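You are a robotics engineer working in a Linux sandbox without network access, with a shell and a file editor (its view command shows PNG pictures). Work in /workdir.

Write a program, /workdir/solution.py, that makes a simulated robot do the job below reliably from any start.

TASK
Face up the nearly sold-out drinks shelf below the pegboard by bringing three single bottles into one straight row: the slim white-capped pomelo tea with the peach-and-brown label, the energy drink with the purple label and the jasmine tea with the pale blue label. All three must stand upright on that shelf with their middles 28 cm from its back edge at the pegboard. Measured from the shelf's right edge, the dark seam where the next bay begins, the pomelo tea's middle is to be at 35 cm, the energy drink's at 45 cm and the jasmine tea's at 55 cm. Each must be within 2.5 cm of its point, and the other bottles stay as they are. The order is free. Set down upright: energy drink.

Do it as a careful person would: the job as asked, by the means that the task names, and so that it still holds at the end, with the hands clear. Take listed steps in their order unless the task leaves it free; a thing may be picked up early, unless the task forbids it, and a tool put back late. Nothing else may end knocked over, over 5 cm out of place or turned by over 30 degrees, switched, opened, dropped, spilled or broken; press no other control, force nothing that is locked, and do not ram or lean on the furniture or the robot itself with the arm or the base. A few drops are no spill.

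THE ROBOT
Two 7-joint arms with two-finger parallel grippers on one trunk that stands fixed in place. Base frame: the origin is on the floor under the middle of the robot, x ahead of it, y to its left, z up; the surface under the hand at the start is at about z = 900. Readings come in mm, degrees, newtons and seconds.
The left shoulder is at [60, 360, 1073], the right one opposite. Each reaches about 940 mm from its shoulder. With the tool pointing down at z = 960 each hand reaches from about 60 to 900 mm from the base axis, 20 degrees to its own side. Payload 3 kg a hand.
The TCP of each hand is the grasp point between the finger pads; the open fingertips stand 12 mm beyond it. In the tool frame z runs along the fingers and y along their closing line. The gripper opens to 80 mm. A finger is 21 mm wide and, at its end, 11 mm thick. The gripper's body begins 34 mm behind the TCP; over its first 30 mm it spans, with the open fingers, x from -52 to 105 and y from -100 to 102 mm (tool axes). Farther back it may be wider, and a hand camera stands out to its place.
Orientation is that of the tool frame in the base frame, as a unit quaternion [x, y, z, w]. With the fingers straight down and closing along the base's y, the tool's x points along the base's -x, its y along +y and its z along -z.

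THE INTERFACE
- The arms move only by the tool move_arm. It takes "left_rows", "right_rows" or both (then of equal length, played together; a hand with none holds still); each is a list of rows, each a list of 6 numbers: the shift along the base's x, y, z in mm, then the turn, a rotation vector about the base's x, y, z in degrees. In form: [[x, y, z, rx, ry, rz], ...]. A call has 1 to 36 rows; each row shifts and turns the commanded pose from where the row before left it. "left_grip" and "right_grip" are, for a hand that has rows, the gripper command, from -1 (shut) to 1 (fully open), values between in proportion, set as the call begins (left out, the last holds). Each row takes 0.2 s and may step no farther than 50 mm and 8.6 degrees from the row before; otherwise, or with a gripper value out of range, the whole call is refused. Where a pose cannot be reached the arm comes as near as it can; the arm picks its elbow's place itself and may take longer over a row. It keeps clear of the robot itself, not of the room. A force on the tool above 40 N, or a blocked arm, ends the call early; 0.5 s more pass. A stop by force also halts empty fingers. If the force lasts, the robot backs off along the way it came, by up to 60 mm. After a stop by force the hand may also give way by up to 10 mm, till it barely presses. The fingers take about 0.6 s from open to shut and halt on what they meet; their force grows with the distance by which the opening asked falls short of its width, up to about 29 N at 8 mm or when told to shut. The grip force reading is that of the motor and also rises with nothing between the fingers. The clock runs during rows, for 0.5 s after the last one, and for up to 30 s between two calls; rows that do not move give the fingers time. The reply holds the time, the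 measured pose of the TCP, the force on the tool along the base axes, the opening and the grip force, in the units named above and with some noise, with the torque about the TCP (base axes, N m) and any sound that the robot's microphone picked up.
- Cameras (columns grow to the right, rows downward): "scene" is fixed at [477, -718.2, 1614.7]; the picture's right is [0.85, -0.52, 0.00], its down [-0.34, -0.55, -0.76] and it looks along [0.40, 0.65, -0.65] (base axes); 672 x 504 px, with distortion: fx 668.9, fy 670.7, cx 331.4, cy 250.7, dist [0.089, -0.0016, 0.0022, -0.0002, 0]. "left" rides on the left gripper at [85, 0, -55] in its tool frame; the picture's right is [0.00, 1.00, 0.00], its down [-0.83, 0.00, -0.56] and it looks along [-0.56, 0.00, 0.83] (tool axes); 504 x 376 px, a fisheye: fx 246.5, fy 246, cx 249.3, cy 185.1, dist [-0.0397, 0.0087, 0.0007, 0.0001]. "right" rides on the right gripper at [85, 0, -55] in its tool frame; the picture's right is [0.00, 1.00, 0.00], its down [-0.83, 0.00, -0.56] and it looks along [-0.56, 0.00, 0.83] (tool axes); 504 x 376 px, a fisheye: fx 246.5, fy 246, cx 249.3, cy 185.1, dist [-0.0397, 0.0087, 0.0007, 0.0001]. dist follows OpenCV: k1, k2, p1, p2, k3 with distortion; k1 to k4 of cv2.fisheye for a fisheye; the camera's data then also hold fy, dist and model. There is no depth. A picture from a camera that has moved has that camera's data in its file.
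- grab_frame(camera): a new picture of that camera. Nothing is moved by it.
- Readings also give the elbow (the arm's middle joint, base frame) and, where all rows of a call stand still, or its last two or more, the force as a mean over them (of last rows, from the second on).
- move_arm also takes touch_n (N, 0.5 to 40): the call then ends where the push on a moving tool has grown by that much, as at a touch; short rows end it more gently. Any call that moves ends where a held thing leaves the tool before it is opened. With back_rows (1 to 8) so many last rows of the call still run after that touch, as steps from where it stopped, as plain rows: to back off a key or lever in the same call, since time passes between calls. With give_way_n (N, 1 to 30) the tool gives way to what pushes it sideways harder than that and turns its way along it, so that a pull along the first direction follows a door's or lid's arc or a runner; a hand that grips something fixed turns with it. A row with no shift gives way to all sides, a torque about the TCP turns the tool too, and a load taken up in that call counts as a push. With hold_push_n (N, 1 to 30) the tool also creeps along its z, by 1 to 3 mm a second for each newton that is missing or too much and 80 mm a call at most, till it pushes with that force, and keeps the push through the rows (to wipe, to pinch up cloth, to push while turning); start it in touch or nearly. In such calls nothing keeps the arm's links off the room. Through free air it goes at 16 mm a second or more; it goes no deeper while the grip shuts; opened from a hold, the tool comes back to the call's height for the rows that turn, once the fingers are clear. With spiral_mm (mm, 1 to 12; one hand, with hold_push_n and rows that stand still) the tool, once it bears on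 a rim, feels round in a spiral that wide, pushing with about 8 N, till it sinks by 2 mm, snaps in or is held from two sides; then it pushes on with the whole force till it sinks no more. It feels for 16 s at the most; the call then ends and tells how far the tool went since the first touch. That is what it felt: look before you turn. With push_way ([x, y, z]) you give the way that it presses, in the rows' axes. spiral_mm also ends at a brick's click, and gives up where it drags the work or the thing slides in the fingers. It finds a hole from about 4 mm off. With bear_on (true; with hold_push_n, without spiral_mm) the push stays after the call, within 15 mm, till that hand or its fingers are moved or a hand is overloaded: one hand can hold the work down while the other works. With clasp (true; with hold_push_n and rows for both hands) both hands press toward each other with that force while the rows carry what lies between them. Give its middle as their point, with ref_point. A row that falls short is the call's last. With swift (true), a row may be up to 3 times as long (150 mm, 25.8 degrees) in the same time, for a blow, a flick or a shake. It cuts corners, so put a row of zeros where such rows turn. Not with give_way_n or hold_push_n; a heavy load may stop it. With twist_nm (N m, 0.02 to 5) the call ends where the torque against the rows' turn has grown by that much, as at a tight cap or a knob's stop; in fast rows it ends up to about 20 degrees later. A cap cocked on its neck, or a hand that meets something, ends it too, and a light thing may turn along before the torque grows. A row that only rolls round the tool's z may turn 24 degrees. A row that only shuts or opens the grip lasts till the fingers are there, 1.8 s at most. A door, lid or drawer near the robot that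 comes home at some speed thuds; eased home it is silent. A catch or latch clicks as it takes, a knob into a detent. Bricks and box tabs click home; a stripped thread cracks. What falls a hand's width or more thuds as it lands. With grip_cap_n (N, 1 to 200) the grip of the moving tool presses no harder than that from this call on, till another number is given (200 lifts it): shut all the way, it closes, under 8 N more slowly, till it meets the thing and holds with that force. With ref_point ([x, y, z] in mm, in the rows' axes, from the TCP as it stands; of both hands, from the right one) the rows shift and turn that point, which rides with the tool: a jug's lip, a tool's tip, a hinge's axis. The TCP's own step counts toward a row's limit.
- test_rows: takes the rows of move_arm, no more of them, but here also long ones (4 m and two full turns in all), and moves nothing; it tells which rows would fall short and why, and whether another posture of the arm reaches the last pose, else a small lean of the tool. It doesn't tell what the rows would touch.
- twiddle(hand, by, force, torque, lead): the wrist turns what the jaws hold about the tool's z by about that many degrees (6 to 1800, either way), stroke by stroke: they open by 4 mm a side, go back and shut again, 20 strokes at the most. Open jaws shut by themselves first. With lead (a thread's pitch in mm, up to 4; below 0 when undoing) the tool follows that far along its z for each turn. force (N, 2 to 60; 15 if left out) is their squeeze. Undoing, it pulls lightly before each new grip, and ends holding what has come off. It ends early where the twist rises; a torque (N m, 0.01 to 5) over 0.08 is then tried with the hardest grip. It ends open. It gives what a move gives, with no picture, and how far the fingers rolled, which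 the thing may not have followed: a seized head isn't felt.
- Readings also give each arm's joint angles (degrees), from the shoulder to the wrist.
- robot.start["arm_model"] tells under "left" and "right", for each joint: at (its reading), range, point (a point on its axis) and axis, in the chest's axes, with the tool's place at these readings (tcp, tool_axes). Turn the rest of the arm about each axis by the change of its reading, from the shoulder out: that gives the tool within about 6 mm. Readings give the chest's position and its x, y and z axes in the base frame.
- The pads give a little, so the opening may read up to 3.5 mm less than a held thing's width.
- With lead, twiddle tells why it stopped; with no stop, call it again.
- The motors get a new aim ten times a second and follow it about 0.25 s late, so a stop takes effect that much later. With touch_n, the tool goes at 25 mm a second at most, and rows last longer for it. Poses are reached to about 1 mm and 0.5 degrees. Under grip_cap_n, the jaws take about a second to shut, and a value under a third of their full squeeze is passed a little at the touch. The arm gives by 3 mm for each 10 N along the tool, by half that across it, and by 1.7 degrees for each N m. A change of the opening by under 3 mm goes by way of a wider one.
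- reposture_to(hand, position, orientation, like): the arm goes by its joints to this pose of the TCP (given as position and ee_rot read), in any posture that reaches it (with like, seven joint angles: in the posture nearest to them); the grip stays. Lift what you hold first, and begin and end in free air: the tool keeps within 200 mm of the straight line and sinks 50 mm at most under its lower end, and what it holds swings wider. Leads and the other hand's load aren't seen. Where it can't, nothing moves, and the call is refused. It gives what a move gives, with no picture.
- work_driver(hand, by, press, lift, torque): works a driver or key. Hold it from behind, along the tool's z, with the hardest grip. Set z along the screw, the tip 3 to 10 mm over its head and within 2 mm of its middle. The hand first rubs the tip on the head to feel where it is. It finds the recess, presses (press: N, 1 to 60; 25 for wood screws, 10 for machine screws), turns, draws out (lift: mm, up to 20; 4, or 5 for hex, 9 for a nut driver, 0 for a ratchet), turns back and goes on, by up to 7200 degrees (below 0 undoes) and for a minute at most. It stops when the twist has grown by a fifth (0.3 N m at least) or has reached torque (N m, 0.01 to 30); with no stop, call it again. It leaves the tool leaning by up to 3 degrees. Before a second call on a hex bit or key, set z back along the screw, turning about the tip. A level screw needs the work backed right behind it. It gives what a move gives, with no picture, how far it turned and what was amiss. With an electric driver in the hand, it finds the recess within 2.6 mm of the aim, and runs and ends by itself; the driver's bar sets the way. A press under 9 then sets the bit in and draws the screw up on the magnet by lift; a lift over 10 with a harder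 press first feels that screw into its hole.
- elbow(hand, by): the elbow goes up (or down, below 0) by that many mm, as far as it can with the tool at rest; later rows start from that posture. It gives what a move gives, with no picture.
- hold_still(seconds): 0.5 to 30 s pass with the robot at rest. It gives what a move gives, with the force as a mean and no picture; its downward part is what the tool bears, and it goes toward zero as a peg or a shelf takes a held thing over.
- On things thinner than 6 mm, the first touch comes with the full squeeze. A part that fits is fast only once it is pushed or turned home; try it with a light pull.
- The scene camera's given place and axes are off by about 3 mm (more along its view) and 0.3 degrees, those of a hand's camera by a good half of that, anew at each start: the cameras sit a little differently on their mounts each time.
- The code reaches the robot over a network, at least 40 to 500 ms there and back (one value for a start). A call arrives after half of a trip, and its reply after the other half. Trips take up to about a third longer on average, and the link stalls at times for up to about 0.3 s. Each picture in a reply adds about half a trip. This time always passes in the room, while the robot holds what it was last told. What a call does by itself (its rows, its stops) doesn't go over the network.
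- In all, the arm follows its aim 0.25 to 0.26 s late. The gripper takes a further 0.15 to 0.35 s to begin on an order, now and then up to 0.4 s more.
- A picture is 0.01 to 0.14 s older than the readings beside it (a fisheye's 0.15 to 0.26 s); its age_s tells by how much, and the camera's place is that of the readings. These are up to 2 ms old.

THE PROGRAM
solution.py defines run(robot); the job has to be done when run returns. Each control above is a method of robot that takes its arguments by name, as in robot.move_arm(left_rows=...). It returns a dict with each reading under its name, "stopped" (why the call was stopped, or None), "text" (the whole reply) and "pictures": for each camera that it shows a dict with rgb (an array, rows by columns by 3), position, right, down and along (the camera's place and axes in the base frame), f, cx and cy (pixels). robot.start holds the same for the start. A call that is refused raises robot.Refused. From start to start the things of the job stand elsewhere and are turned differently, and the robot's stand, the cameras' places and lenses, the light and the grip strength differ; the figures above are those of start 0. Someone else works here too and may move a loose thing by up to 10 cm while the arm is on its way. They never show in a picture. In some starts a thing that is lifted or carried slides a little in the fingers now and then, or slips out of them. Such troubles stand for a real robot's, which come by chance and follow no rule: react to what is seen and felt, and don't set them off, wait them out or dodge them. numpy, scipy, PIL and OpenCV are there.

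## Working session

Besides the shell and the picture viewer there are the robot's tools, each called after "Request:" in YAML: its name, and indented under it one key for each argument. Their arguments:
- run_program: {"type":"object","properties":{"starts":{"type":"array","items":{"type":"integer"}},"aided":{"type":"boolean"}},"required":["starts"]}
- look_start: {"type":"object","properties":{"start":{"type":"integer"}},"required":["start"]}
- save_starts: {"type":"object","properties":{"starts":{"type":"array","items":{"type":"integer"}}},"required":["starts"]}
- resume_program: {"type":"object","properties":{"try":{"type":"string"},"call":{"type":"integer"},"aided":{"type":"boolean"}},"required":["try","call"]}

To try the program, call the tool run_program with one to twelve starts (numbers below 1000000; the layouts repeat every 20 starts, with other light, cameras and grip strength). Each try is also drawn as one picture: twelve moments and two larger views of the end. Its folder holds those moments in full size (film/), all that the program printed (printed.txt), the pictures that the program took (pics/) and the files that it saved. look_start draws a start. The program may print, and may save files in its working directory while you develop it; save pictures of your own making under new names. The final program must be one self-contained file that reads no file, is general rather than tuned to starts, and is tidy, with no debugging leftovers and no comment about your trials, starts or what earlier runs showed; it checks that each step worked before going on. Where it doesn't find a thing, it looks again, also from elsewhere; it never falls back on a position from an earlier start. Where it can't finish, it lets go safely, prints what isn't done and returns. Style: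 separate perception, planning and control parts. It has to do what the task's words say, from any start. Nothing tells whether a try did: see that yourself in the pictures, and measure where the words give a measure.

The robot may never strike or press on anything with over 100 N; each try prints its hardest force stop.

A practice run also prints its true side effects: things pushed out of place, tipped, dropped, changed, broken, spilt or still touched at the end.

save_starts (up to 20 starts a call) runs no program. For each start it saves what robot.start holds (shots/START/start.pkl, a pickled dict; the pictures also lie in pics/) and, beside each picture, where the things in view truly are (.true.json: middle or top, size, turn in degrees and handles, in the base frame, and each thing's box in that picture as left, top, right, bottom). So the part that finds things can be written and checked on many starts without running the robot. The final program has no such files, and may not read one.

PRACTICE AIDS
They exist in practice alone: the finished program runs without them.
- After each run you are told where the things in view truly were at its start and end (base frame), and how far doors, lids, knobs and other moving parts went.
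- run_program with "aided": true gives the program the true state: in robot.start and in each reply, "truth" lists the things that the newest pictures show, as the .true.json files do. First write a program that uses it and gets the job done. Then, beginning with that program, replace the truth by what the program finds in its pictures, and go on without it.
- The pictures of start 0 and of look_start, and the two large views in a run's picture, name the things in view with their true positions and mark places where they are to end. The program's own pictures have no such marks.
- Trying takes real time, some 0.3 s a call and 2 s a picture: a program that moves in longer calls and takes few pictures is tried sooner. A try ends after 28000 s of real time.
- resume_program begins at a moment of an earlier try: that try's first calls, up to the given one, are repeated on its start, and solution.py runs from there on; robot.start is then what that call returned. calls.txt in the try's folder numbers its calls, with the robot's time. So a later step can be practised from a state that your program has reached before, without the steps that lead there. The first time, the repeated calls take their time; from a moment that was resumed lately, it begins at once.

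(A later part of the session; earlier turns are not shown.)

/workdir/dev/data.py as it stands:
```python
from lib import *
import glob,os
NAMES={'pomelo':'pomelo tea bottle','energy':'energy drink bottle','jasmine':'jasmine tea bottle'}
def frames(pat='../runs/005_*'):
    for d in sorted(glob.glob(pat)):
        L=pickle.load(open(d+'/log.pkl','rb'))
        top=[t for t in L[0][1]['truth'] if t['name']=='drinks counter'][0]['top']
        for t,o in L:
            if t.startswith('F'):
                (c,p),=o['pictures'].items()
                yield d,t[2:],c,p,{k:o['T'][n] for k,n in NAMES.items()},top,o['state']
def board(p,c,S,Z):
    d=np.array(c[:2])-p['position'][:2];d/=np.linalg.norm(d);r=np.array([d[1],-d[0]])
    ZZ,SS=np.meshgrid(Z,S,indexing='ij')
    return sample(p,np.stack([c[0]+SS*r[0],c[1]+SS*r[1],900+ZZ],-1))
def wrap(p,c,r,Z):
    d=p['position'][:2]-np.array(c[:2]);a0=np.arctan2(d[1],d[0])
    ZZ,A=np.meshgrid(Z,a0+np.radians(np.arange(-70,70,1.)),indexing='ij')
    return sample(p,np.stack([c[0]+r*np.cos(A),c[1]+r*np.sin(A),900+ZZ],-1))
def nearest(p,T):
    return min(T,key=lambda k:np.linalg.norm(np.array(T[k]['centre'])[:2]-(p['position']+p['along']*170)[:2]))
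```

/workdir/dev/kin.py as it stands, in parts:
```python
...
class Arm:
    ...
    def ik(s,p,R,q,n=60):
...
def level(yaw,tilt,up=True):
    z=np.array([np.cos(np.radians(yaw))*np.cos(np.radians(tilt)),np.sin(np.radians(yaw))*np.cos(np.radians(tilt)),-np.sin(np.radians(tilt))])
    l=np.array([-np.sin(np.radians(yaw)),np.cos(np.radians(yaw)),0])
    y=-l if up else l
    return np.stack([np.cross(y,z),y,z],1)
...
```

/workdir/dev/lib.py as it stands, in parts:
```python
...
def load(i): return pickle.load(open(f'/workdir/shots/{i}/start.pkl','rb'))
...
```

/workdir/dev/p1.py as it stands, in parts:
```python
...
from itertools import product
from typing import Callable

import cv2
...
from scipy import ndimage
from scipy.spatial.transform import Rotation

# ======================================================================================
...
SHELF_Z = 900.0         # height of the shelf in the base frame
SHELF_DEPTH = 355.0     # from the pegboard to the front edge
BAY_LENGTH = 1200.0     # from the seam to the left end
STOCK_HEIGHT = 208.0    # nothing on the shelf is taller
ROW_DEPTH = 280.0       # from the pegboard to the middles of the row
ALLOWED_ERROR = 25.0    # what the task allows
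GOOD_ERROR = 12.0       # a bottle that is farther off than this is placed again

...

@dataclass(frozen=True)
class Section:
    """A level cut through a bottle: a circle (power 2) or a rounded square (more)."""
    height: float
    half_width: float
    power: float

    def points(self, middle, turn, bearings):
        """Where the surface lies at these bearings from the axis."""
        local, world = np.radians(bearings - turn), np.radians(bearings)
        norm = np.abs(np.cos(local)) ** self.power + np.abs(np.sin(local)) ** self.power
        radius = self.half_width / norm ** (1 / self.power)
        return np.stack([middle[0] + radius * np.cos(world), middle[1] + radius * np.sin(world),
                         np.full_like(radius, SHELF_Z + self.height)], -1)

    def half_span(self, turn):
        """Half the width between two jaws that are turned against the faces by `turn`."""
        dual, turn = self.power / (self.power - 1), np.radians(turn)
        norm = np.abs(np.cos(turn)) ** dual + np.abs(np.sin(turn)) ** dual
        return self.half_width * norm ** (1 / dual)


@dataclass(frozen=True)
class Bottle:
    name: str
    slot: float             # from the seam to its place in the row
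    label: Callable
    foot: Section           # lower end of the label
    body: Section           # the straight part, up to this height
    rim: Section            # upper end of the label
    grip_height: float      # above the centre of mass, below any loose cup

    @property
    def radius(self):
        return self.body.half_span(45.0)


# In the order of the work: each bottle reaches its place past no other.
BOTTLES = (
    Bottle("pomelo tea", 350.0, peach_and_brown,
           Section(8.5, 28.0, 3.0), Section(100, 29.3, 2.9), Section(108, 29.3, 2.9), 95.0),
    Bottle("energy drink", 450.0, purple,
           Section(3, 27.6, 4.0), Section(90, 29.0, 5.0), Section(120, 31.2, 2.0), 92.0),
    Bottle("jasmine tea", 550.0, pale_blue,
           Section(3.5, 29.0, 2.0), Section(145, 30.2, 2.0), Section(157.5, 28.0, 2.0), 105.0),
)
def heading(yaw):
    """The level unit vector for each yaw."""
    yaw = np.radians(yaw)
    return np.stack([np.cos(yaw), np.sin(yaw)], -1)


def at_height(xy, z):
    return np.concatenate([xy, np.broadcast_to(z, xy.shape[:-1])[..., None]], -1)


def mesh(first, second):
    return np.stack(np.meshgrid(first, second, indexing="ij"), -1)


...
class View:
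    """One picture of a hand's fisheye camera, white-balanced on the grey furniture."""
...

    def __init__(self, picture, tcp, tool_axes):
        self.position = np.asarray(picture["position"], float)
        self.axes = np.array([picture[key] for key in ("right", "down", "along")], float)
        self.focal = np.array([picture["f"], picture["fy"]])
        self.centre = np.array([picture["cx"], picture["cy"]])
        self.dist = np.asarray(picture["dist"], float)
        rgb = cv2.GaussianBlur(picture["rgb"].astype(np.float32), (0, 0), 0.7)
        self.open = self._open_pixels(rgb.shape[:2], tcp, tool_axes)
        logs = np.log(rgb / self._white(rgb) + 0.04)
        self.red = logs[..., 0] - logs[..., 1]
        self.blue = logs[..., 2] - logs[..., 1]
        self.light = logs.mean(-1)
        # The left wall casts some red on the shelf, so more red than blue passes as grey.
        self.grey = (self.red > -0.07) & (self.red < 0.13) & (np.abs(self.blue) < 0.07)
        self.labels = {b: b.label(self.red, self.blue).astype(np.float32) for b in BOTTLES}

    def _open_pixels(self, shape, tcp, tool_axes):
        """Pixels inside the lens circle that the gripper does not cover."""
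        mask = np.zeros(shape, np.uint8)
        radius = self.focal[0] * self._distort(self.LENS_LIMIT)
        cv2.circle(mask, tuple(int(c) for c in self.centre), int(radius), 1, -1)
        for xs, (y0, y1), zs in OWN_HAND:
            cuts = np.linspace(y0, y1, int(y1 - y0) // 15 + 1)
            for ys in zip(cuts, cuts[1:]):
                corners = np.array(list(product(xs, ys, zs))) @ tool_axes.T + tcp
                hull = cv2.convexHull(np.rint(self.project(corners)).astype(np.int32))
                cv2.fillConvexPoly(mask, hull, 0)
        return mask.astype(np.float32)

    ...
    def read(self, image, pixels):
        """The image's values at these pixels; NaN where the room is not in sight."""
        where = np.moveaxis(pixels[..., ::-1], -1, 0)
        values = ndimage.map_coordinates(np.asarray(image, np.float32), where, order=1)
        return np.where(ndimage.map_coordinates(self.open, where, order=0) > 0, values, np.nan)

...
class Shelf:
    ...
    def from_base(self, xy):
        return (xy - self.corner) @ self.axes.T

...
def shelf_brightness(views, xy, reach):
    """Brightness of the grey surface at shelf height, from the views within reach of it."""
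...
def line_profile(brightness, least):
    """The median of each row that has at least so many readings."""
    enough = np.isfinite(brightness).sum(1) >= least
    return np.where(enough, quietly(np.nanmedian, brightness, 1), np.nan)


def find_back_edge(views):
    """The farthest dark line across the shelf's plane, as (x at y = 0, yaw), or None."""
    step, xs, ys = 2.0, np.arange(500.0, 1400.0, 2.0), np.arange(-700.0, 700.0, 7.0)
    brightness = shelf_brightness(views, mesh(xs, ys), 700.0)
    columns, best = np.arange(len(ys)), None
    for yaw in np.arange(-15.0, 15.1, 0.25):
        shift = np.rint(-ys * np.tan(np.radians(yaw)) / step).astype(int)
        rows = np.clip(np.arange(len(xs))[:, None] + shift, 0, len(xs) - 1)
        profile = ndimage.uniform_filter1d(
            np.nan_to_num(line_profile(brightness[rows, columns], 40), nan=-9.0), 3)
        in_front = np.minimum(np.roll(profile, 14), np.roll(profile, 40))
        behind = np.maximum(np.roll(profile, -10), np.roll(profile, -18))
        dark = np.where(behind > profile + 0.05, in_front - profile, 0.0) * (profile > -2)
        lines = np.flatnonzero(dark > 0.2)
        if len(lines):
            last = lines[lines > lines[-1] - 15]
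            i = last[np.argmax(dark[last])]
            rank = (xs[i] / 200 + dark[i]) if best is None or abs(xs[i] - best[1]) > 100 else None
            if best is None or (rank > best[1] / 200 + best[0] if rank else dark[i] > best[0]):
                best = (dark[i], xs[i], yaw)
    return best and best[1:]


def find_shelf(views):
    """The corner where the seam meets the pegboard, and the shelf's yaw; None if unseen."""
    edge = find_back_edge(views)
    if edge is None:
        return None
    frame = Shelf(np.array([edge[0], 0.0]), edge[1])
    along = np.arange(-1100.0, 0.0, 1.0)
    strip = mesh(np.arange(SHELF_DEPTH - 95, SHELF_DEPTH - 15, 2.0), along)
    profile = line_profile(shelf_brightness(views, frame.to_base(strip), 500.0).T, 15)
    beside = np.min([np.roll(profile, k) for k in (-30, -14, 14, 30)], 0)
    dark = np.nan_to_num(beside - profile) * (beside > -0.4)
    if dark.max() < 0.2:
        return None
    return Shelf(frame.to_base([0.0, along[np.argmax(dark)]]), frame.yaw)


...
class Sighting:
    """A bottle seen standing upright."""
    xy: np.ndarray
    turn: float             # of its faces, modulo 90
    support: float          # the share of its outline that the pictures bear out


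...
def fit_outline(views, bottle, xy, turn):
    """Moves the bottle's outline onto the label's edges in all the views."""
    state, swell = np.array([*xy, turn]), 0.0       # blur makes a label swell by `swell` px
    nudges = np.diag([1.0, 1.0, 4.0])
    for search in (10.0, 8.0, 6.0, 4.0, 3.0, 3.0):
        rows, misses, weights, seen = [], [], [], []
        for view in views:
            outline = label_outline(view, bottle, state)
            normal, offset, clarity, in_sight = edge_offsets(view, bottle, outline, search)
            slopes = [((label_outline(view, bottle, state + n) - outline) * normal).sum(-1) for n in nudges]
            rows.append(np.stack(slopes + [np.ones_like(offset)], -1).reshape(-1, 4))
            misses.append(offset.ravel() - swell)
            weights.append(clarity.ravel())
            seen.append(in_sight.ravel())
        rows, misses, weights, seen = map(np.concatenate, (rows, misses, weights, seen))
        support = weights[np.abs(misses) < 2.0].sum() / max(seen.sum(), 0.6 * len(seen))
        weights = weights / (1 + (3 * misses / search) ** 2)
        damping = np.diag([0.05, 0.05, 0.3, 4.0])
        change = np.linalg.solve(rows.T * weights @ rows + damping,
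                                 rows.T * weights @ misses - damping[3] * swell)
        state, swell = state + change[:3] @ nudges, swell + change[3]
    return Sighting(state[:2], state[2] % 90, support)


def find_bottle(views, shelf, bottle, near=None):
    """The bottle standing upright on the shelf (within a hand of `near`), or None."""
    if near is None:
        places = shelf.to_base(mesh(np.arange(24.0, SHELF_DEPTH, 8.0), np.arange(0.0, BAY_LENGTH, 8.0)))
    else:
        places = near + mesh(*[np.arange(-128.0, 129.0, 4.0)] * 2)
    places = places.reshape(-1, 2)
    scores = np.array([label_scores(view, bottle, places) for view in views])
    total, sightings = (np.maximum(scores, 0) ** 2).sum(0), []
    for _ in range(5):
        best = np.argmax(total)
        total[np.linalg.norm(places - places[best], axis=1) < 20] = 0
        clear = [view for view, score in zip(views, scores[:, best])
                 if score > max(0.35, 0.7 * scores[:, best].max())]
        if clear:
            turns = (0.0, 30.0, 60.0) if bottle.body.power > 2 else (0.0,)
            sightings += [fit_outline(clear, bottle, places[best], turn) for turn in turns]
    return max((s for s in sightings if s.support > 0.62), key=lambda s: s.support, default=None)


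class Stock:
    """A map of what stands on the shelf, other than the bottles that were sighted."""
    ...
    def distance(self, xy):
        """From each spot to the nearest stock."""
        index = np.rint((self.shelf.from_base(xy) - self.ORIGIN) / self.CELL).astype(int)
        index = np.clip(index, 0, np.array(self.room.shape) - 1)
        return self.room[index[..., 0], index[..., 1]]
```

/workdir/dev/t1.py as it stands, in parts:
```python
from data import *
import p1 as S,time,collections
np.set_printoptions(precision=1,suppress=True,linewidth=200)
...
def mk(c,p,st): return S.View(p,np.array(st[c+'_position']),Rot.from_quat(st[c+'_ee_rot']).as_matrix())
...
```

```bash
cd /workdir/dev; python3 - <<'E'
s=open('p1.py').read()
s=s.replace("from typing import Callable\n","from typing import Callable, NamedTuple\n")
s=s.replace("GOOD_ERROR = 12.0 ","GOOD_ERROR = 15.0 ")
s=s.replace("Section(120, 31.2, 2.0), 92.0)","Section(120, 31.2, 2.0), 94.0)").replace("Section(157.5, 28.0, 2.0), 105.0)","Section(157.5, 28.0, 2.0), 102.0)")
a=s.index("def find_back_edge");b=s.index("def find_shelf")
s=s[:a]+'''def find_back_edge(views):
    """The farthest dark line across the shelf's plane, as (x at y = 0, yaw), or None."""
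    step = 2.0
    xs, ys = np.arange(500.0, 1400.0, step), np.arange(-700.0, 700.0, 7.0)
    yaws = np.arange(-15.0, 15.1, 0.25)
    brightness = shelf_brightness(views, mesh(xs, ys), 750.0)
    dark = np.zeros((len(yaws), len(xs)))
    for i, yaw in enumerate(yaws):
        shift = np.rint(-ys * np.tan(np.radians(yaw)) / step).astype(int)
        rows = np.clip(np.arange(len(xs))[:, None] + shift, 0, len(xs) - 1)
        profile = line_profile(np.take_along_axis(brightness, rows, 0), 40)
        profile = np.convolve(profile, np.ones(3) / 3, "same")
        in_front = np.minimum(np.roll(profile, 14), np.roll(profile, 40))
        behind = np.fmax(np.roll(profile, -10), np.roll(profile, -18))
        dark[i] = np.nan_to_num(in_front - profile) * (behind > profile + 0.05)
    lines = xs[dark.max(0) > 0.2]
    if not len(lines):
        return None
    i, j = np.unravel_index(np.argmax(dark * (xs > lines[-1] - 100)), dark.shape)
    return xs[j], yaws[i]


'''+s[b:]
s=s.replace('''    support: float          # the share of its outline that the pictures bear out
''','''    evidence: float         # how many points of its outline the pictures bear out
    support: float          # their share of the points in sight
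''')
s=s.replace('''        support = weights[np.abs(misses) < 2.0].sum() / max(seen.sum(), 0.6 * len(seen))
''','''        evidence = weights[np.abs(misses) < 2.0].sum()
''').replace("state[2] % 90, support)","state[2] % 90, evidence, evidence / max(seen.sum(), 0.6 * len(seen)))")
s=s.replace("key=lambda s: s.support, default=None)","key=lambda s: s.evidence, default=None)")
s+='''

@dataclass(frozen=True)
class Scene:
    """What one round of pictures tells about the shelf."""
    shelf: Shelf
    sightings: dict
    stock: Stock

    def error(self, bottle):
        """How far a sighted bottle stands from its place in the row."""
        return np.linalg.norm(self.sightings[bottle].xy - self.shelf.goal(bottle))


# ======================================================================================
# Planning
# ======================================================================================

# A pose is (x, y, z, yaw, tilt): the TCP, and where the fingers point, with the camera on top.
TRANSIT_Z = SHELF_Z + STOCK_HEIGHT + 72.0   # a hand at this height passes over the stock
TRANSIT_TILT = 15.0
LIFT = 20.0             # a bottle is carried this far above the shelf
SHORTFALL = 6.0         # the TCP stops short of the bottle's axis, to keep the palm off it
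RETREAT = 75.0          # takes the open fingers clear of a bottle
WIDEST_GRIP = 72.0      # leaves some play in the open fingers
LEAST_ROOM = 3.0
LEAST_JOINT_MARGIN = 2.0

# Balls (x, y, z, radius in the tool frame) that cover the open hand, its camera and the wrist.
HAND_BALLS = np.array(
    [(0, side * y, z, radius) for side in (-1, 1) for y, z, radius in (
        (45, 6, 8), (48, -10, 9), (55, -24, 12),
        (87, -49, 15), (58, -49, 15), (29, -49, 15), (72, -70, 30), (65, -105, 35))]
    + [(0, 0, -49, 15), (85, 0, -55, 25)] + [(0, 0, -z, 50) for z in range(110, 271, 40)], float)


def tool_axes(poses):
    """The tool's x, y and z as the columns of a matrix, for each pose."""
    yaw, tilt = poses[..., 3], np.radians(poses[..., 4])
    along = at_height(heading(yaw) * np.cos(tilt)[..., None], -np.sin(tilt))
    closing = at_height(heading(yaw - 90), 0.0)
    return np.stack([np.cross(closing, along), closing, along], -1)


def facing_pose(middle, yaw, back, z, tilt=0.0):
    """The pose `back` behind the grip on a bottle at `middle`; takes arrays of each too."""
    xy = middle - np.asarray(SHORTFALL + back)[..., None] * heading(yaw)
    return np.stack(np.broadcast_arrays(xy[..., 0], xy[..., 1], z, yaw, tilt), -1)


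def grip_width(bottle, sighting, yaw):
    return 2 * bottle.body.half_span(sighting.turn - yaw)


class ArmModel:
    """The kinematics of one arm, for many postures at once."""

    def __init__(self, start, side):
        model, chest = start["arm_model"][side], np.array(start["chest axes"])
        self.zero, self.limits = np.array(model["at"]), np.array(model["range"])
        self.points = np.array(model["point"]) @ chest + start["chest position"]
        self.axes = np.array(model["axis"]) @ chest
        self.axes /= np.linalg.norm(self.axes, axis=1, keepdims=True)
        self.tcp = np.array(model["tcp"]) @ chest + start["chest position"]
        self.tool = Rotation.from_matrix((np.array(model["tool_axes"]) @ chest).T).as_matrix()
        self.plate = 85.0 if side == "right" else -85.0     # the forearm meets the wrist from one side

    def forward(self, joints):
        """The TCP, the tool's axes, and a point and the axis of each joint."""
        turn, shift, points, axes = np.eye(3)[None], np.zeros((len(joints), 3)), [], []
        for point, axis, angles in zip(self.points, self.axes, np.radians(joints - self.zero).T):
            points.append(turn @ point + shift)
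            turn = turn @ Rotation.from_rotvec(angles[:, None] * axis).as_matrix()
            axes.append(turn @ axis)
            shift = points[-1] - turn @ point
        return turn @ self.tcp + shift, turn @ self.tool, np.stack(points, 1), np.stack(axes, 1)

    def follow(self, joints, poses):
        """The least change of the joints that reaches nearby poses, and whether it does."""
        lever, wanted = 300.0, tool_axes(poses)
        for _ in range(3):
            tcp, frame, points, axes = self.forward(joints)
            turn = Rotation.from_matrix(wanted @ frame.swapaxes(1, 2)).as_rotvec()
            error = np.hstack([(poses[:, :3] - tcp) / lever, turn])
            rates = np.concatenate([np.cross(axes, tcp[:, None] - points) / lever, axes], -1)
            gram = rates.swapaxes(1, 2) @ rates + 1e-3 * np.eye(6)
            joints = joints + np.degrees(rates @ np.linalg.solve(gram, error[..., None]))[..., 0]
        return joints, np.linalg.norm(error, axis=1) < 0.004

    def margin(self, joints):
        return np.minimum(joints - self.limits[:, 0], self.limits[:, 1] - joints).min(1)

    def balls(self, joints, held=None):
        """Balls (x, y, z, radius) that cover the arm from the elbow on, and a held bottle."""
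        tcp, frame, points, axes = self.forward(joints)
        local = HAND_BALLS if held is None else np.vstack([HAND_BALLS, (0, 0, SHORTFALL, held.radius)])
        elbow, wrist = points[:, 3], points[:, 5]
        forearm = [elbow + share * (wrist - elbow) for share in np.linspace(0, 1, 5)]
        forearm.append(wrist + self.plate * axes[:, 5])
        centres = np.hstack([tcp[:, None] + local[:, :3] @ frame.swapaxes(1, 2), np.stack(forearm, 1)])
        return at_height(centres, np.r_[local[:, 3], np.full(len(forearm), 58.0)])


def clearance(balls, scene, bottle, idle_arm):
    """The least room between each set of balls and everything but the bottle itself."""
    xy, height, radius = balls[..., :2], balls[..., 2] - SHELF_Z, balls[..., 3]
    beside = scene.stock.distance(xy)
    for other, sighting in scene.sightings.items():
        if other is not bottle:
            beside = np.minimum(beside, np.linalg.norm(xy - sighting.xy, axis=-1) - other.radius)
    to_stock = np.hypot(np.maximum(beside, 0), np.maximum(height - STOCK_HEIGHT, 0))
    depth, along = np.moveaxis(scene.shelf.from_base(xy), -1, 0)
    # Fittings overhang the shelf at both ends of the bay.
    to_ends = np.maximum(np.minimum(along, BAY_LENGTH - 120 - along), depth - SHELF_DEPTH - 50)
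    to_arm = (cdist(balls[..., :3].reshape(-1, 3), idle_arm[:, :3]) - idle_arm[:, 3] - 15).min(1)
    return (np.min([to_stock, to_ends, to_arm.reshape(depth.shape), depth, height], 0) - radius).min(-1)


class Route(NamedTuple):
    """The poses of one transfer, in order."""
    over: np.ndarray        # above the stock, before the bottle
    front: np.ndarray       # straight below, at the height of the grip
    grip: np.ndarray
    lifted: np.ndarray
    drawn: np.ndarray       # the bottle drawn out from among its neighbours
    above: np.ndarray       # above its place in the row
    placed: np.ndarray
    clear: np.ndarray
    risen: np.ndarray


def candidate_routes(scene, bottle):
    """Routes (route, pose, 5) that keep the bottle over the shelf, and what each costs."""
    sighting, goal, z = scene.sightings[bottle], scene.shelf.goal(bottle), SHELF_Z + bottle.grip_height
    pick_yaw, place_yaw, standoff, draw = np.array(list(product(
        scene.shelf.yaw + np.arange(-66.0, 67.0, 6.0), scene.shelf.yaw + np.arange(-24.0, 25.0, 8.0),
        (150.0, 80.0), (0.0, 50.0, 100.0, 150.0)))).T
    routes = np.stack(Route(
        over=facing_pose(sighting.xy, pick_yaw, standoff, TRANSIT_Z, TRANSIT_TILT),
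        front=facing_pose(sighting.xy, pick_yaw, standoff, z),
        grip=facing_pose(sighting.xy, pick_yaw, 0.0, z),
        lifted=facing_pose(sighting.xy, pick_yaw, 0.0, z + LIFT),
        drawn=facing_pose(sighting.xy, pick_yaw, draw, z + LIFT),
        above=facing_pose(goal, place_yaw, 0.0, z + LIFT),
        placed=facing_pose(goal, place_yaw, 0.0, z),
        clear=facing_pose(goal, place_yaw, RETREAT, z),
        risen=facing_pose(goal, place_yaw, RETREAT, TRANSIT_Z, TRANSIT_TILT)), 1)
    drawn = sighting.xy - draw[:, None] * heading(pick_yaw)
    width = grip_width(bottle, sighting, pick_yaw)
    usable = (width < WIDEST_GRIP) & ((draw == 0) | (scene.shelf.from_base(drawn)[:, 0] < ROW_DEPTH + 20))
    carried = draw + np.linalg.norm(goal - drawn, axis=1)
    costs = 1.5 * width + carried / 40 + np.abs(place_yaw - pick_yaw) / 15 - standoff / 10
    return routes[usable], costs[usable]


def best_route(scene, bottle, hand, idle_hand):
    """Plays all routes through on the arm's model; gives (cost, route) of the best, or None."""
    routes, costs = candidate_routes(scene, bottle)
    idle_arm = idle_hand.model.balls(idle_hand.joints[None])[0]
    joints, start = np.tile(hand.joints, (len(routes), 1)), np.tile(hand.pose, (len(routes), 1))
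    for leg, name in enumerate(Route._fields):
        if not len(routes):
            return None
        way = routes[:, leg] - start
        held = bottle if name in ("lifted", "drawn", "above", "placed") else None
        room, margin = np.full((2, len(routes)), np.inf)
        steps = int(np.linalg.norm(way * [1, 1, 1, 4, 4], axis=1).max() / 20) + 1
        for share in np.arange(1, steps + 1) / steps:
            joints, reached = hand.model.follow(joints, start + share * way)
            margin = np.minimum(margin, np.where(reached, hand.model.margin(joints), 0))
            room = np.minimum(room, clearance(hand.model.balls(joints, held), scene, bottle, idle_arm))
        costs = costs + np.maximum(30 - room, 0) ** 2 / 30 + np.maximum(20 - margin, 0) ** 2 / 40
        keep = (room > LEAST_ROOM) & (margin > LEAST_JOINT_MARGIN)
        routes, costs, joints = routes[keep], costs[keep], joints[keep]
        start = routes[:, leg]
    return (costs.min(), Route(*routes[np.argmin(costs)])) if len(routes) else None


def plan_transfer(scene, hands):
    """The first bottle out of place that a hand can bring there: (bottle, hand, route) or None."""
    for bottle in BOTTLES:
        if bottle in scene.sightings and scene.error(bottle) > GOOD_ERROR:
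            options = [(*found, hand) for hand, idle_hand in (hands, hands[::-1])
                       if (found := best_route(scene, bottle, hand, idle_hand))]
            if options:
                _, route, hand = min(options, key=lambda option: option[0])
                return bottle, hand, route
    return None


# ======================================================================================
# Control
# ======================================================================================

# Each hand rests above the table before the shelf, in a posture from which it can turn level.
REST = {"right": (500.0, -340.0, 1215.0, -22.0, 20.0), "left": (500.0, 320.0, 1215.0, 22.0, 20.0)}
REST_POSTURE = (0.0, -38.0, 0.0, 153.0, -95.0, 22.0, -75.0)
# Further places to look from, taken in turn until everything is found.
LOOKOUTS = (("right", (500.0, -110.0, 1220.0, 0.0, 22.0)), ("left", (500.0, 110.0, 1220.0, 0.0, 22.0)),
            ("right", (620.0, -300.0, 1200.0, -18.0, 25.0)), ("left", (620.0, 200.0, 1200.0, 10.0, 25.0)))

TOUCH = 3.5             # a change of force that counts as a contact
BORNE = 2.5             # about half the weight of a full bottle
LAST_LOOK = 65.0        # distance from the grip at which the bottle is measured last
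MOVED = 15.0            # a bottle found this far from where it was calls for a new plan
MOST_TRANSFERS = 14


class Hindered(Exception):
    """A step did not work out."""


class Hand:
    """One arm with its gripper and its camera."""

    def __init__(self, robot, side):
        self.robot, self.side, self.reading = robot, side, robot.start
        self.model = ArmModel(robot.start, side)
        self.shut = False
        self.tare = 0.0

    def _sense(self, name):
        return np.array(self.reading[f"{self.side}_{name}"], float)

    @property
    def position(self):
        return self._sense("position")

    @property
    def axes(self):
        return Rotation.from_quat(self._sense("ee_rot")).as_matrix()

    @property
    def pose(self):
        x, y, z = self.axes[:, 2]
        return np.r_[self.position, np.degrees([np.arctan2(y, x), np.arctan2(-z, np.hypot(x, y))])]

    @property
    def joints(self):
        return self._sense("joint angles")

    @property
    def gap(self):
        return float(self._sense("finger_gap"))

    def look(self):
        picture = self.robot.grab_frame(camera=self.side)["pictures"][self.side]
        return View(picture, self.position, self.axes)

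    def weigh(self):
        """The weight that hangs on the hand."""
        self.reading = self.robot.hold_still(seconds=0.5)
        return -self._sense("mean force")[2] - self.tare

    def set_fingers(self, shut):
        self.shut = shut
        self.reading = self.robot.move_arm(**{f"{self.side}_rows": [[0.0] * 6] * 6,
                                              f"{self.side}_grip": -1.0 if shut else 1.0})

    def step(self, shift, turn=(0.0, 0.0, 0.0), pace=24.0, touch=None):
        """Shifts and turns the tool with a soft start and end; gives why it stopped, or None."""
        count = min(int(max(np.linalg.norm(shift) / pace, np.linalg.norm(turn) / 4.0)) + 2, 34)
        shares = np.r_[np.diff(0.5 - 0.5 * np.cos(np.linspace(0, np.pi, count + 1))), 0.0, 0.0]
        guard = {} if touch is None else {"touch_n": touch}
        rows = np.outer(shares, np.r_[shift, turn]).tolist()
        self.reading = self.robot.move_arm(**{f"{self.side}_rows": rows}, **guard)
        return self.reading["stopped"]

    def go(self, pose, **manner):
        """Moves straight to a pose and checks that the tool got there."""
        pose = np.asarray(pose, float)
        turn = Rotation.from_matrix(tool_axes(pose) @ self.axes.T).as_rotvec(degrees=True)
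        stopped = self.step(pose[:3] - self.position, turn, **manner)
        if stopped or np.linalg.norm(pose[:3] - self.position) > 6.0:
            raise Hindered(f"the {self.side} hand did not reach its aim ({stopped or 'it fell short'})")

    def unfold(self):
        """From any place above the shelf, rises and draws back to where the wrist can swing."""
        rest = np.array(REST[self.side][:3])
        for aim in (np.r_[self.position[:2], rest[2] + 35], rest + [-50, 0, 35]):
            if stopped := self.step(aim - self.position):
                raise Hindered(f"the {self.side} hand cannot draw back ({stopped})")
        self.take_rest_posture()
        self.set_fingers(shut=False)

    def take_rest_posture(self):
        pose = np.array(REST[self.side])
        self.reading = self.robot.reposture_to(
            hand=self.side, position=pose[:3].tolist(), like=list(REST_POSTURE),
            orientation=Rotation.from_matrix(tool_axes(pose)).as_quat().tolist())
        self.go(pose)

    def rest(self):
        """Rises above the stock and returns to the rest pose."""
        if self.position[2] < TRANSIT_Z - 10:
            self.go(np.r_[self.position[:2], TRANSIT_Z, self.pose[3], TRANSIT_TILT])
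        self.go(REST[self.side])
        if np.abs(self.joints - REST_POSTURE).max() > 45.0:
            self.take_rest_posture()


def survey(hands, shelf):
    """Looks at the shelf from both rests and from as many lookouts as it takes."""
    views, sightings = [hand.look() for hand in hands], {}
    for side, pose in LOOKOUTS:
        hand = next(hand for hand in hands if hand.side == side)
        hand.go(pose)
        views.append(hand.look())
        hand.rest()
        shelf = shelf or find_shelf(views)
        if shelf:
            sightings = {b: found for b in BOTTLES if (found := find_bottle(views, shelf, b))}
            if len(sightings) == len(BOTTLES):
                break
    if shelf is None:
        raise Hindered("the shelf's back edge and seam are not in sight")
    return Scene(shelf, sightings, Stock(views, shelf, sightings))


def check_scene(hand, scene, bottle):
    """Measures the bottle anew, and makes sure that no bottle in sight has been moved."""
    views = [hand.look()]
    fresh = {b: find_bottle(views, scene.shelf, b, old.xy) for b, old in scene.sightings.items()}
    if fresh[bottle] is None:
        raise Hindered("it is no longer to be seen where it stood")
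    for other, sighting in fresh.items():
        if sighting and np.linalg.norm(sighting.xy - scene.sightings[other].xy) > MOVED:
            raise Hindered(f"the {other.name} is not where it stood")
    return fresh[bottle]


def approach(hand, scene, bottle, route):
    """Brings the open hand close before the bottle, looking on the way; gives the grip pose."""
    _, _, z, yaw, _ = route.grip
    hand.go(route.over)
    check_scene(hand, scene, bottle)
    hand.go(route.front, touch=TOUCH)
    sighting = check_scene(hand, scene, bottle)
    hand.go(facing_pose(sighting.xy, yaw, LAST_LOOK, z), touch=TOUCH)
    hand.tare += hand.weigh()
    sighting = check_scene(hand, scene, bottle)
    if grip_width(bottle, sighting, yaw) > WIDEST_GRIP + 2:
        raise Hindered("it stands too much across the fingers")
    grip = facing_pose(sighting.xy, yaw, 0.0, z)
    if abs((grip[:2] - hand.position[:2]) @ heading(yaw + 90)) > 3.0:
        hand.go(facing_pose(sighting.xy, yaw, LAST_LOOK, z), touch=TOUCH)
    return grip


def holds(hand, bottle):
    return hand.shut and 2 * bottle.body.half_width - 10 < hand.gap < WIDEST_GRIP + 5


def carry(hand, bottle, grip, route):
    """Takes the bottle and brings it above its place, checking that it hangs in the hand."""
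    hand.go(grip, touch=TOUCH)
    hand.set_fingers(shut=True)
    if not holds(hand, bottle):
        raise Hindered("the fingers did not close round it")
    lifted = grip + [0, 0, LIFT, 0, 0]
    legs = [(lifted, {"pace": 4.0}), (route.drawn, {"touch": TOUCH}), (route.above, {"touch": TOUCH})]
    if np.allclose(route.drawn, route.lifted):
        del legs[1]
    for pose, manner in legs:
        hand.go(pose, **manner)
        if not holds(hand, bottle) or hand.weigh() < BORNE:
            raise Hindered("it has slipped")


def let_go(hand, bottle):
    """Lowers a held bottle until the shelf bears it, then opens the fingers and draws back."""
    if holds(hand, bottle) and hand.weigh() > BORNE:
        lowest = SHELF_Z + bottle.grip_height - 6.0
        hand.step([0, 0, lowest - hand.position[2]], pace=2.0, touch=3.0)
        for _ in range(5):
            if hand.weigh() < BORNE:
                break
            hand.step([0, 0, -0.6])
    hand.set_fingers(shut=False)
    if hand.gap < WIDEST_GRIP + 5:
        hand.set_fingers(shut=False)
    hand.step(-RETREAT * hand.axes[:, 2], pace=10.0)


def transfer(hand, scene, bottle, route):
    """Brings one bottle to its place. Whatever happens, it ends on the shelf and the hand at rest."""
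    try:
        grip = approach(hand, scene, bottle, route)
        try:
            carry(hand, bottle, grip, route)
        finally:
            let_go(hand, bottle)
    except Hindered as trouble:
        print(f"{bottle.name}: {trouble}; looking again")
    finally:
        hand.rest()


def report(scene):
    for bottle in BOTTLES:
        if bottle not in scene.sightings:
            print(f"NOT DONE: the {bottle.name} is not to be seen upright on the shelf")
        else:
            verdict = "done" if scene.error(bottle) <= ALLOWED_ERROR else "NOT DONE"
            print(f"{verdict}: the {bottle.name} stands {scene.error(bottle):.0f} mm from its point")


def run(robot):
    hands = (Hand(robot, "right"), Hand(robot, "left"))
    try:
        for hand in hands:
            hand.unfold()
        scene = survey(hands, None)
        for _ in range(MOST_TRANSFERS):
            plan = plan_transfer(scene, hands)
            if plan is None:
                break
            bottle, hand, route = plan
            transfer(hand, scene, bottle, route)
            scene = survey(hands, scene.shelf)
        report(scene)
    except (Hindered, robot.Refused) as trouble:
        print(f"NOT DONE: the row is unfinished or unchecked, because {trouble}")
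'''
s=s.replace("from scipy.spatial.transform import Rotation\n","from scipy.spatial.distance import cdist\nfrom scipy.spatial.transform import Rotation\n")
s=s.replace("def __init__(self, picture, tcp, tool_axes)","def __init__(self, picture, tcp, tool)").replace("rgb.shape[:2], tcp, tool_axes)","rgb.shape[:2], tcp, tool)").replace("shape, tcp, tool_axes)","shape, tcp, tool)").replace("@ tool_axes.T + tcp","@ tool.T + tcp")
open('main.py','w').write(s)
E
cat > tail.py <<'E'


# ---- development recorder (not part of the final program) ----
import pickle as _pickle
_LOG = []
class _Recorder:
    def __init__(s, robot):
        s._r, s.start, s.Refused = robot, robot.start, robot.Refused
        _LOG.append(("start", {}, robot.start))
    def __getattr__(s, name):
        def call(**k):
            import sys
            f = sys._getframe(1); st = []
            while f and f.f_code.co_name != "run": st.append(f.f_code.co_name); f = f.f_back
            o = getattr(s._r, name)(**k)
            _LOG.append((name + ":" + "<".join(st), k, o))
            return o
        return call
_run, _transfer = run, transfer
def transfer(hand, scene, bottle, route):
    _LOG.append(("plan", dict(side=hand.side, bottle=bottle.name, route=np.array(route), corner=scene.shelf.corner, yaw=scene.shelf.yaw,
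                 seen={b.name: (s.xy, s.turn, s.support) for b, s in scene.sightings.items()}), {}))
    _transfer(hand, scene, bottle, route)
def run(robot):
    try: _run(_Recorder(robot))
    finally: _pickle.dump(_LOG, open("log.pkl", "wb"))
E
sed -i 's/import p1 as S/import main as S/' t1.py; python3 t1.py | head -9
cat > t2.py <<'E'
from t1 import *
from kin import Arm,level
class R: start=load(0)
def hands():
    H=[]
    for side in('right','left'):
        h=S.Hand(R,side);p=np.array(S.REST[side]);q=Arm(R.start['arm_model'][side]).ik(p[:3],level(*p[3:]),S.REST_POSTURE)
        h.reading={side+'_position':p[:3],side+'_ee_rot':Rot.from_matrix(S.tool_axes(p)).as_quat(),side+'_joint angles':q};H.append(h)
    return tuple(H)
def scenes():
    runs=collections.defaultdict(list)
    for d,t,c,p,T,top,st in frames():
        if c!='scene' and t in('survey','survey2'): runs[d].append(mk(c,p,st))
    for d,V in runs.items():
        sh=S.find_shelf(V);sg={b:S.find_bottle(V,sh,b) for b in S.BOTTLES};yield d,S.Scene(sh,sg,S.Stock(V,sh,sg))
if __name__=='__main__':
  H=hands();print([h.joints for h in H])
  for d,sc in scenes():
    print(d,sc.shelf.corner)
    for i in range(3):
        t0=time.time();pl=S.plan_transfer(sc,H)
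        if not pl: print('  none');break
        b,h,r=pl;print('  ',b.name,h.side,sc.sightings[b].xy,'pick',r.grip[3],'place',r.placed[3],'standoff %.0f'%np.linalg.norm(r.front-r.grip),'draw %.0f'%np.linalg.norm(r.drawn-r.lifted),'%.1fs'%(time.time()-t0))
        sc.sightings[b]=S.Sighting(sc.shelf.goal(b),0,1,1)
E
python3 t2.py
```

```text
art1 shelf [5.3 3. ] 0.5 0.8s | [1.9 1.7] 0.92 | [0.3 3.8] 0.88 | [-1.6  2.6] 0.92 | [ 1.1 -0.2] 0.84 | [-1.2  4. ] 0.85 | [-1.7  1.6] 0.83 2.5s
rt10 shelf [-4.7  2. ] -0.25 0.8s | [ 1.3 -0. ] 0.95 | [ 0.8 -1.3] 0.90 | [-0.9 -1. ] 0.95 | [1.  1.3] 0.79 | [0.5 0.2] 0.84 | [-0.5  0.2] 0.94 2.5s
rt14 shelf [-0.4  2. ] -0.25 0.8s | [4.3 1.6] 0.89 | [3.  3.5] 0.91 | [2.3 2.9] 0.91 | [3.5 2.8] 0.83 | [2.4 3.7] 0.74 | [2.6 2.9] 0.83 2.8s
rt17 shelf [-5.8  1. ] -0.5 1.1s | [-0.5  0.2] 0.93 | [0.2 0.4] 0.86 | [3.1 2.8] 0.79 | [0.1 0.2] 0.80 | [-0.8 -0.2] 0.79 | [2.7 1.9] 0.63 3.4s
art2 shelf [0. 4.] 0.0 1.1s | [2.4 0.8] 0.91 | [1.2 0.4] 0.88 | [ 0.3 -0.8] 0.91 | [2.5 1.4] 0.72 | [0.2 0.2] 0.86 | [-0.4 -0.5] 0.90 3.4s
art4 shelf [2.4 5. ] 0.25 1.2s | [1.3 0.6] 0.87 | [0.7 1. ] 0.88 | [0.5 0.3] 0.88 | [-0.1  1.5] 0.89 | [-0.2  2.5] 0.75 | [-1.5  0.1] 0.94 4.2s
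art6 shelf [-2.7  1. ] -0.25 1.0s | [2.4 0.7] 0.94 | [1.4 3.4] 0.93 | [-1.8  2.9] 0.90 | [1.1 0.8] 0.91 | [0.2 1. ] 0.73 | [-0.6  1.4] 0.77 3.6s
art9 shelf [9.4 9.1] 1.0 0.9s | [2.8 2.5] 0.95 | [0.3 3.4] 0.91 | [-2.2  1.7] 0.86 | [2.1 1. ] 0.90 | [-0.2  0.5] 0.97 | [-0.3  3.3] 0.92 3.6s
('energy', 'near') mean [ 0.1 -0.1 -3.7 80.1] min [ -2.6  -1.  -12.   74.2] max [ 2.9  1.8  0.6 86.1]
[array([  1.2, -43.3,   1. , 154.6, -88.4,  22.2, -82.4]), array([  2.4, -43. ,   3.7, 154.4, -85.7,  24.4, -82.2])]
../runs/005_start1 [ 955.3 -607. ]
   pomelo tea right [ 838.9 -297.3] pick -17.5 place -15.5 standoff 150 draw 100 6.3s
   energy drink right [825.3 -18.2] pick 0.5 place -23.5 standoff 150 draw 0 5.5s
   jasmine tea left [762.4 192.6] pick 12.5 place -15.5 standoff 150 draw 0 4.9s
../runs/005_start10 [ 945.3 -608. ]
   pomelo tea right [ 838.3 -299. ] pick -18.25 place -16.25 standoff 150 draw 50 6.6s
   energy drink right [825.8 -22.3] pick -0.25 place -24.25 standoff 150 draw 0 5.8s
   jasmine tea left [778.1 263. ] pick 41.75 place -8.25 standoff 150 draw 0 5.2s
../runs/005_start14 [ 949.6 -558. ]
   pomelo tea right [ 841.3 -247.4] pick -24.25 place -24.25 standoff 150 draw 0 5.5s
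   energy drink right [828.   31.5] pick -0.25 place -24.25 standoff 150 draw 0 5.4s
   jasmine tea left [822.3 308.9] pick 35.75 place -8.25 standoff 150 draw 0 5.5s
../runs/005_start17 [ 944.2 -659. ]
   pomelo tea right [ 836.5 -348.8] pick -24.5 place -24.5 standoff 150 draw 0 6.4s
   energy drink right [825.2 -70.6] pick -6.5 place -24.5 standoff 150 draw 0 6.4s
   jasmine tea left [786.1 199.8] pick 23.5 place -16.5 standoff 150 draw 0 5.7s
../runs/005_start2 [ 950. -606.]
   pomelo tea right [ 839.4 -298.2] pick -18.0 place -16.0 standoff 150 draw 100 6.5s
   energy drink right [826.2 -20.6] pick 0.0 place -24.0 standoff 150 draw 0 7.3s
   jasmine tea left [768.3 219.2] pick 12.0 place -8.0 standoff 150 draw 0 4.9s
../runs/005_start4 [1002.4 -555. ]
   pomelo tea right [ 888.3 -248.4] pick -23.75 place -23.75 standoff 150 draw 0 6.3s
   energy drink right [875.7  30. ] pick 0.25 place -23.75 standoff 150 draw 0 8.2s
   jasmine tea left [869.5 290.3] pick 30.25 place -7.75 standoff 150 draw 0 8.8s
../runs/005_start6 [ 997.3 -609. ]
   pomelo tea right [ 889.4 -298.3] pick -18.25 place -16.25 standoff 150 draw 50 6.2s
   energy drink right [876.4 -18.6] pick -0.25 place -24.25 standoff 150 draw 0 6.8s
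   jasmine tea left [819.2 240.9] pick 17.75 place -8.25 standoff 150 draw 0 7.0s
../runs/005_start9 [1009.4 -650.9]
   pomelo tea right [ 889.8 -346.5] pick -23.0 place -23.0 standoff 150 draw 0 9.6s
   energy drink right [875.3 -67.6] pick -5.0 place -23.0 standoff 150 draw 0 8.9s
   jasmine tea right [809.8 202.7] pick 19.0 place -23.0 standoff 80 draw 0 8.6s
```

```bash
cd /workdir/dev; cat main.py tail.py > ../solution.py; wc -l main.py
```

```text
830 main.py
```

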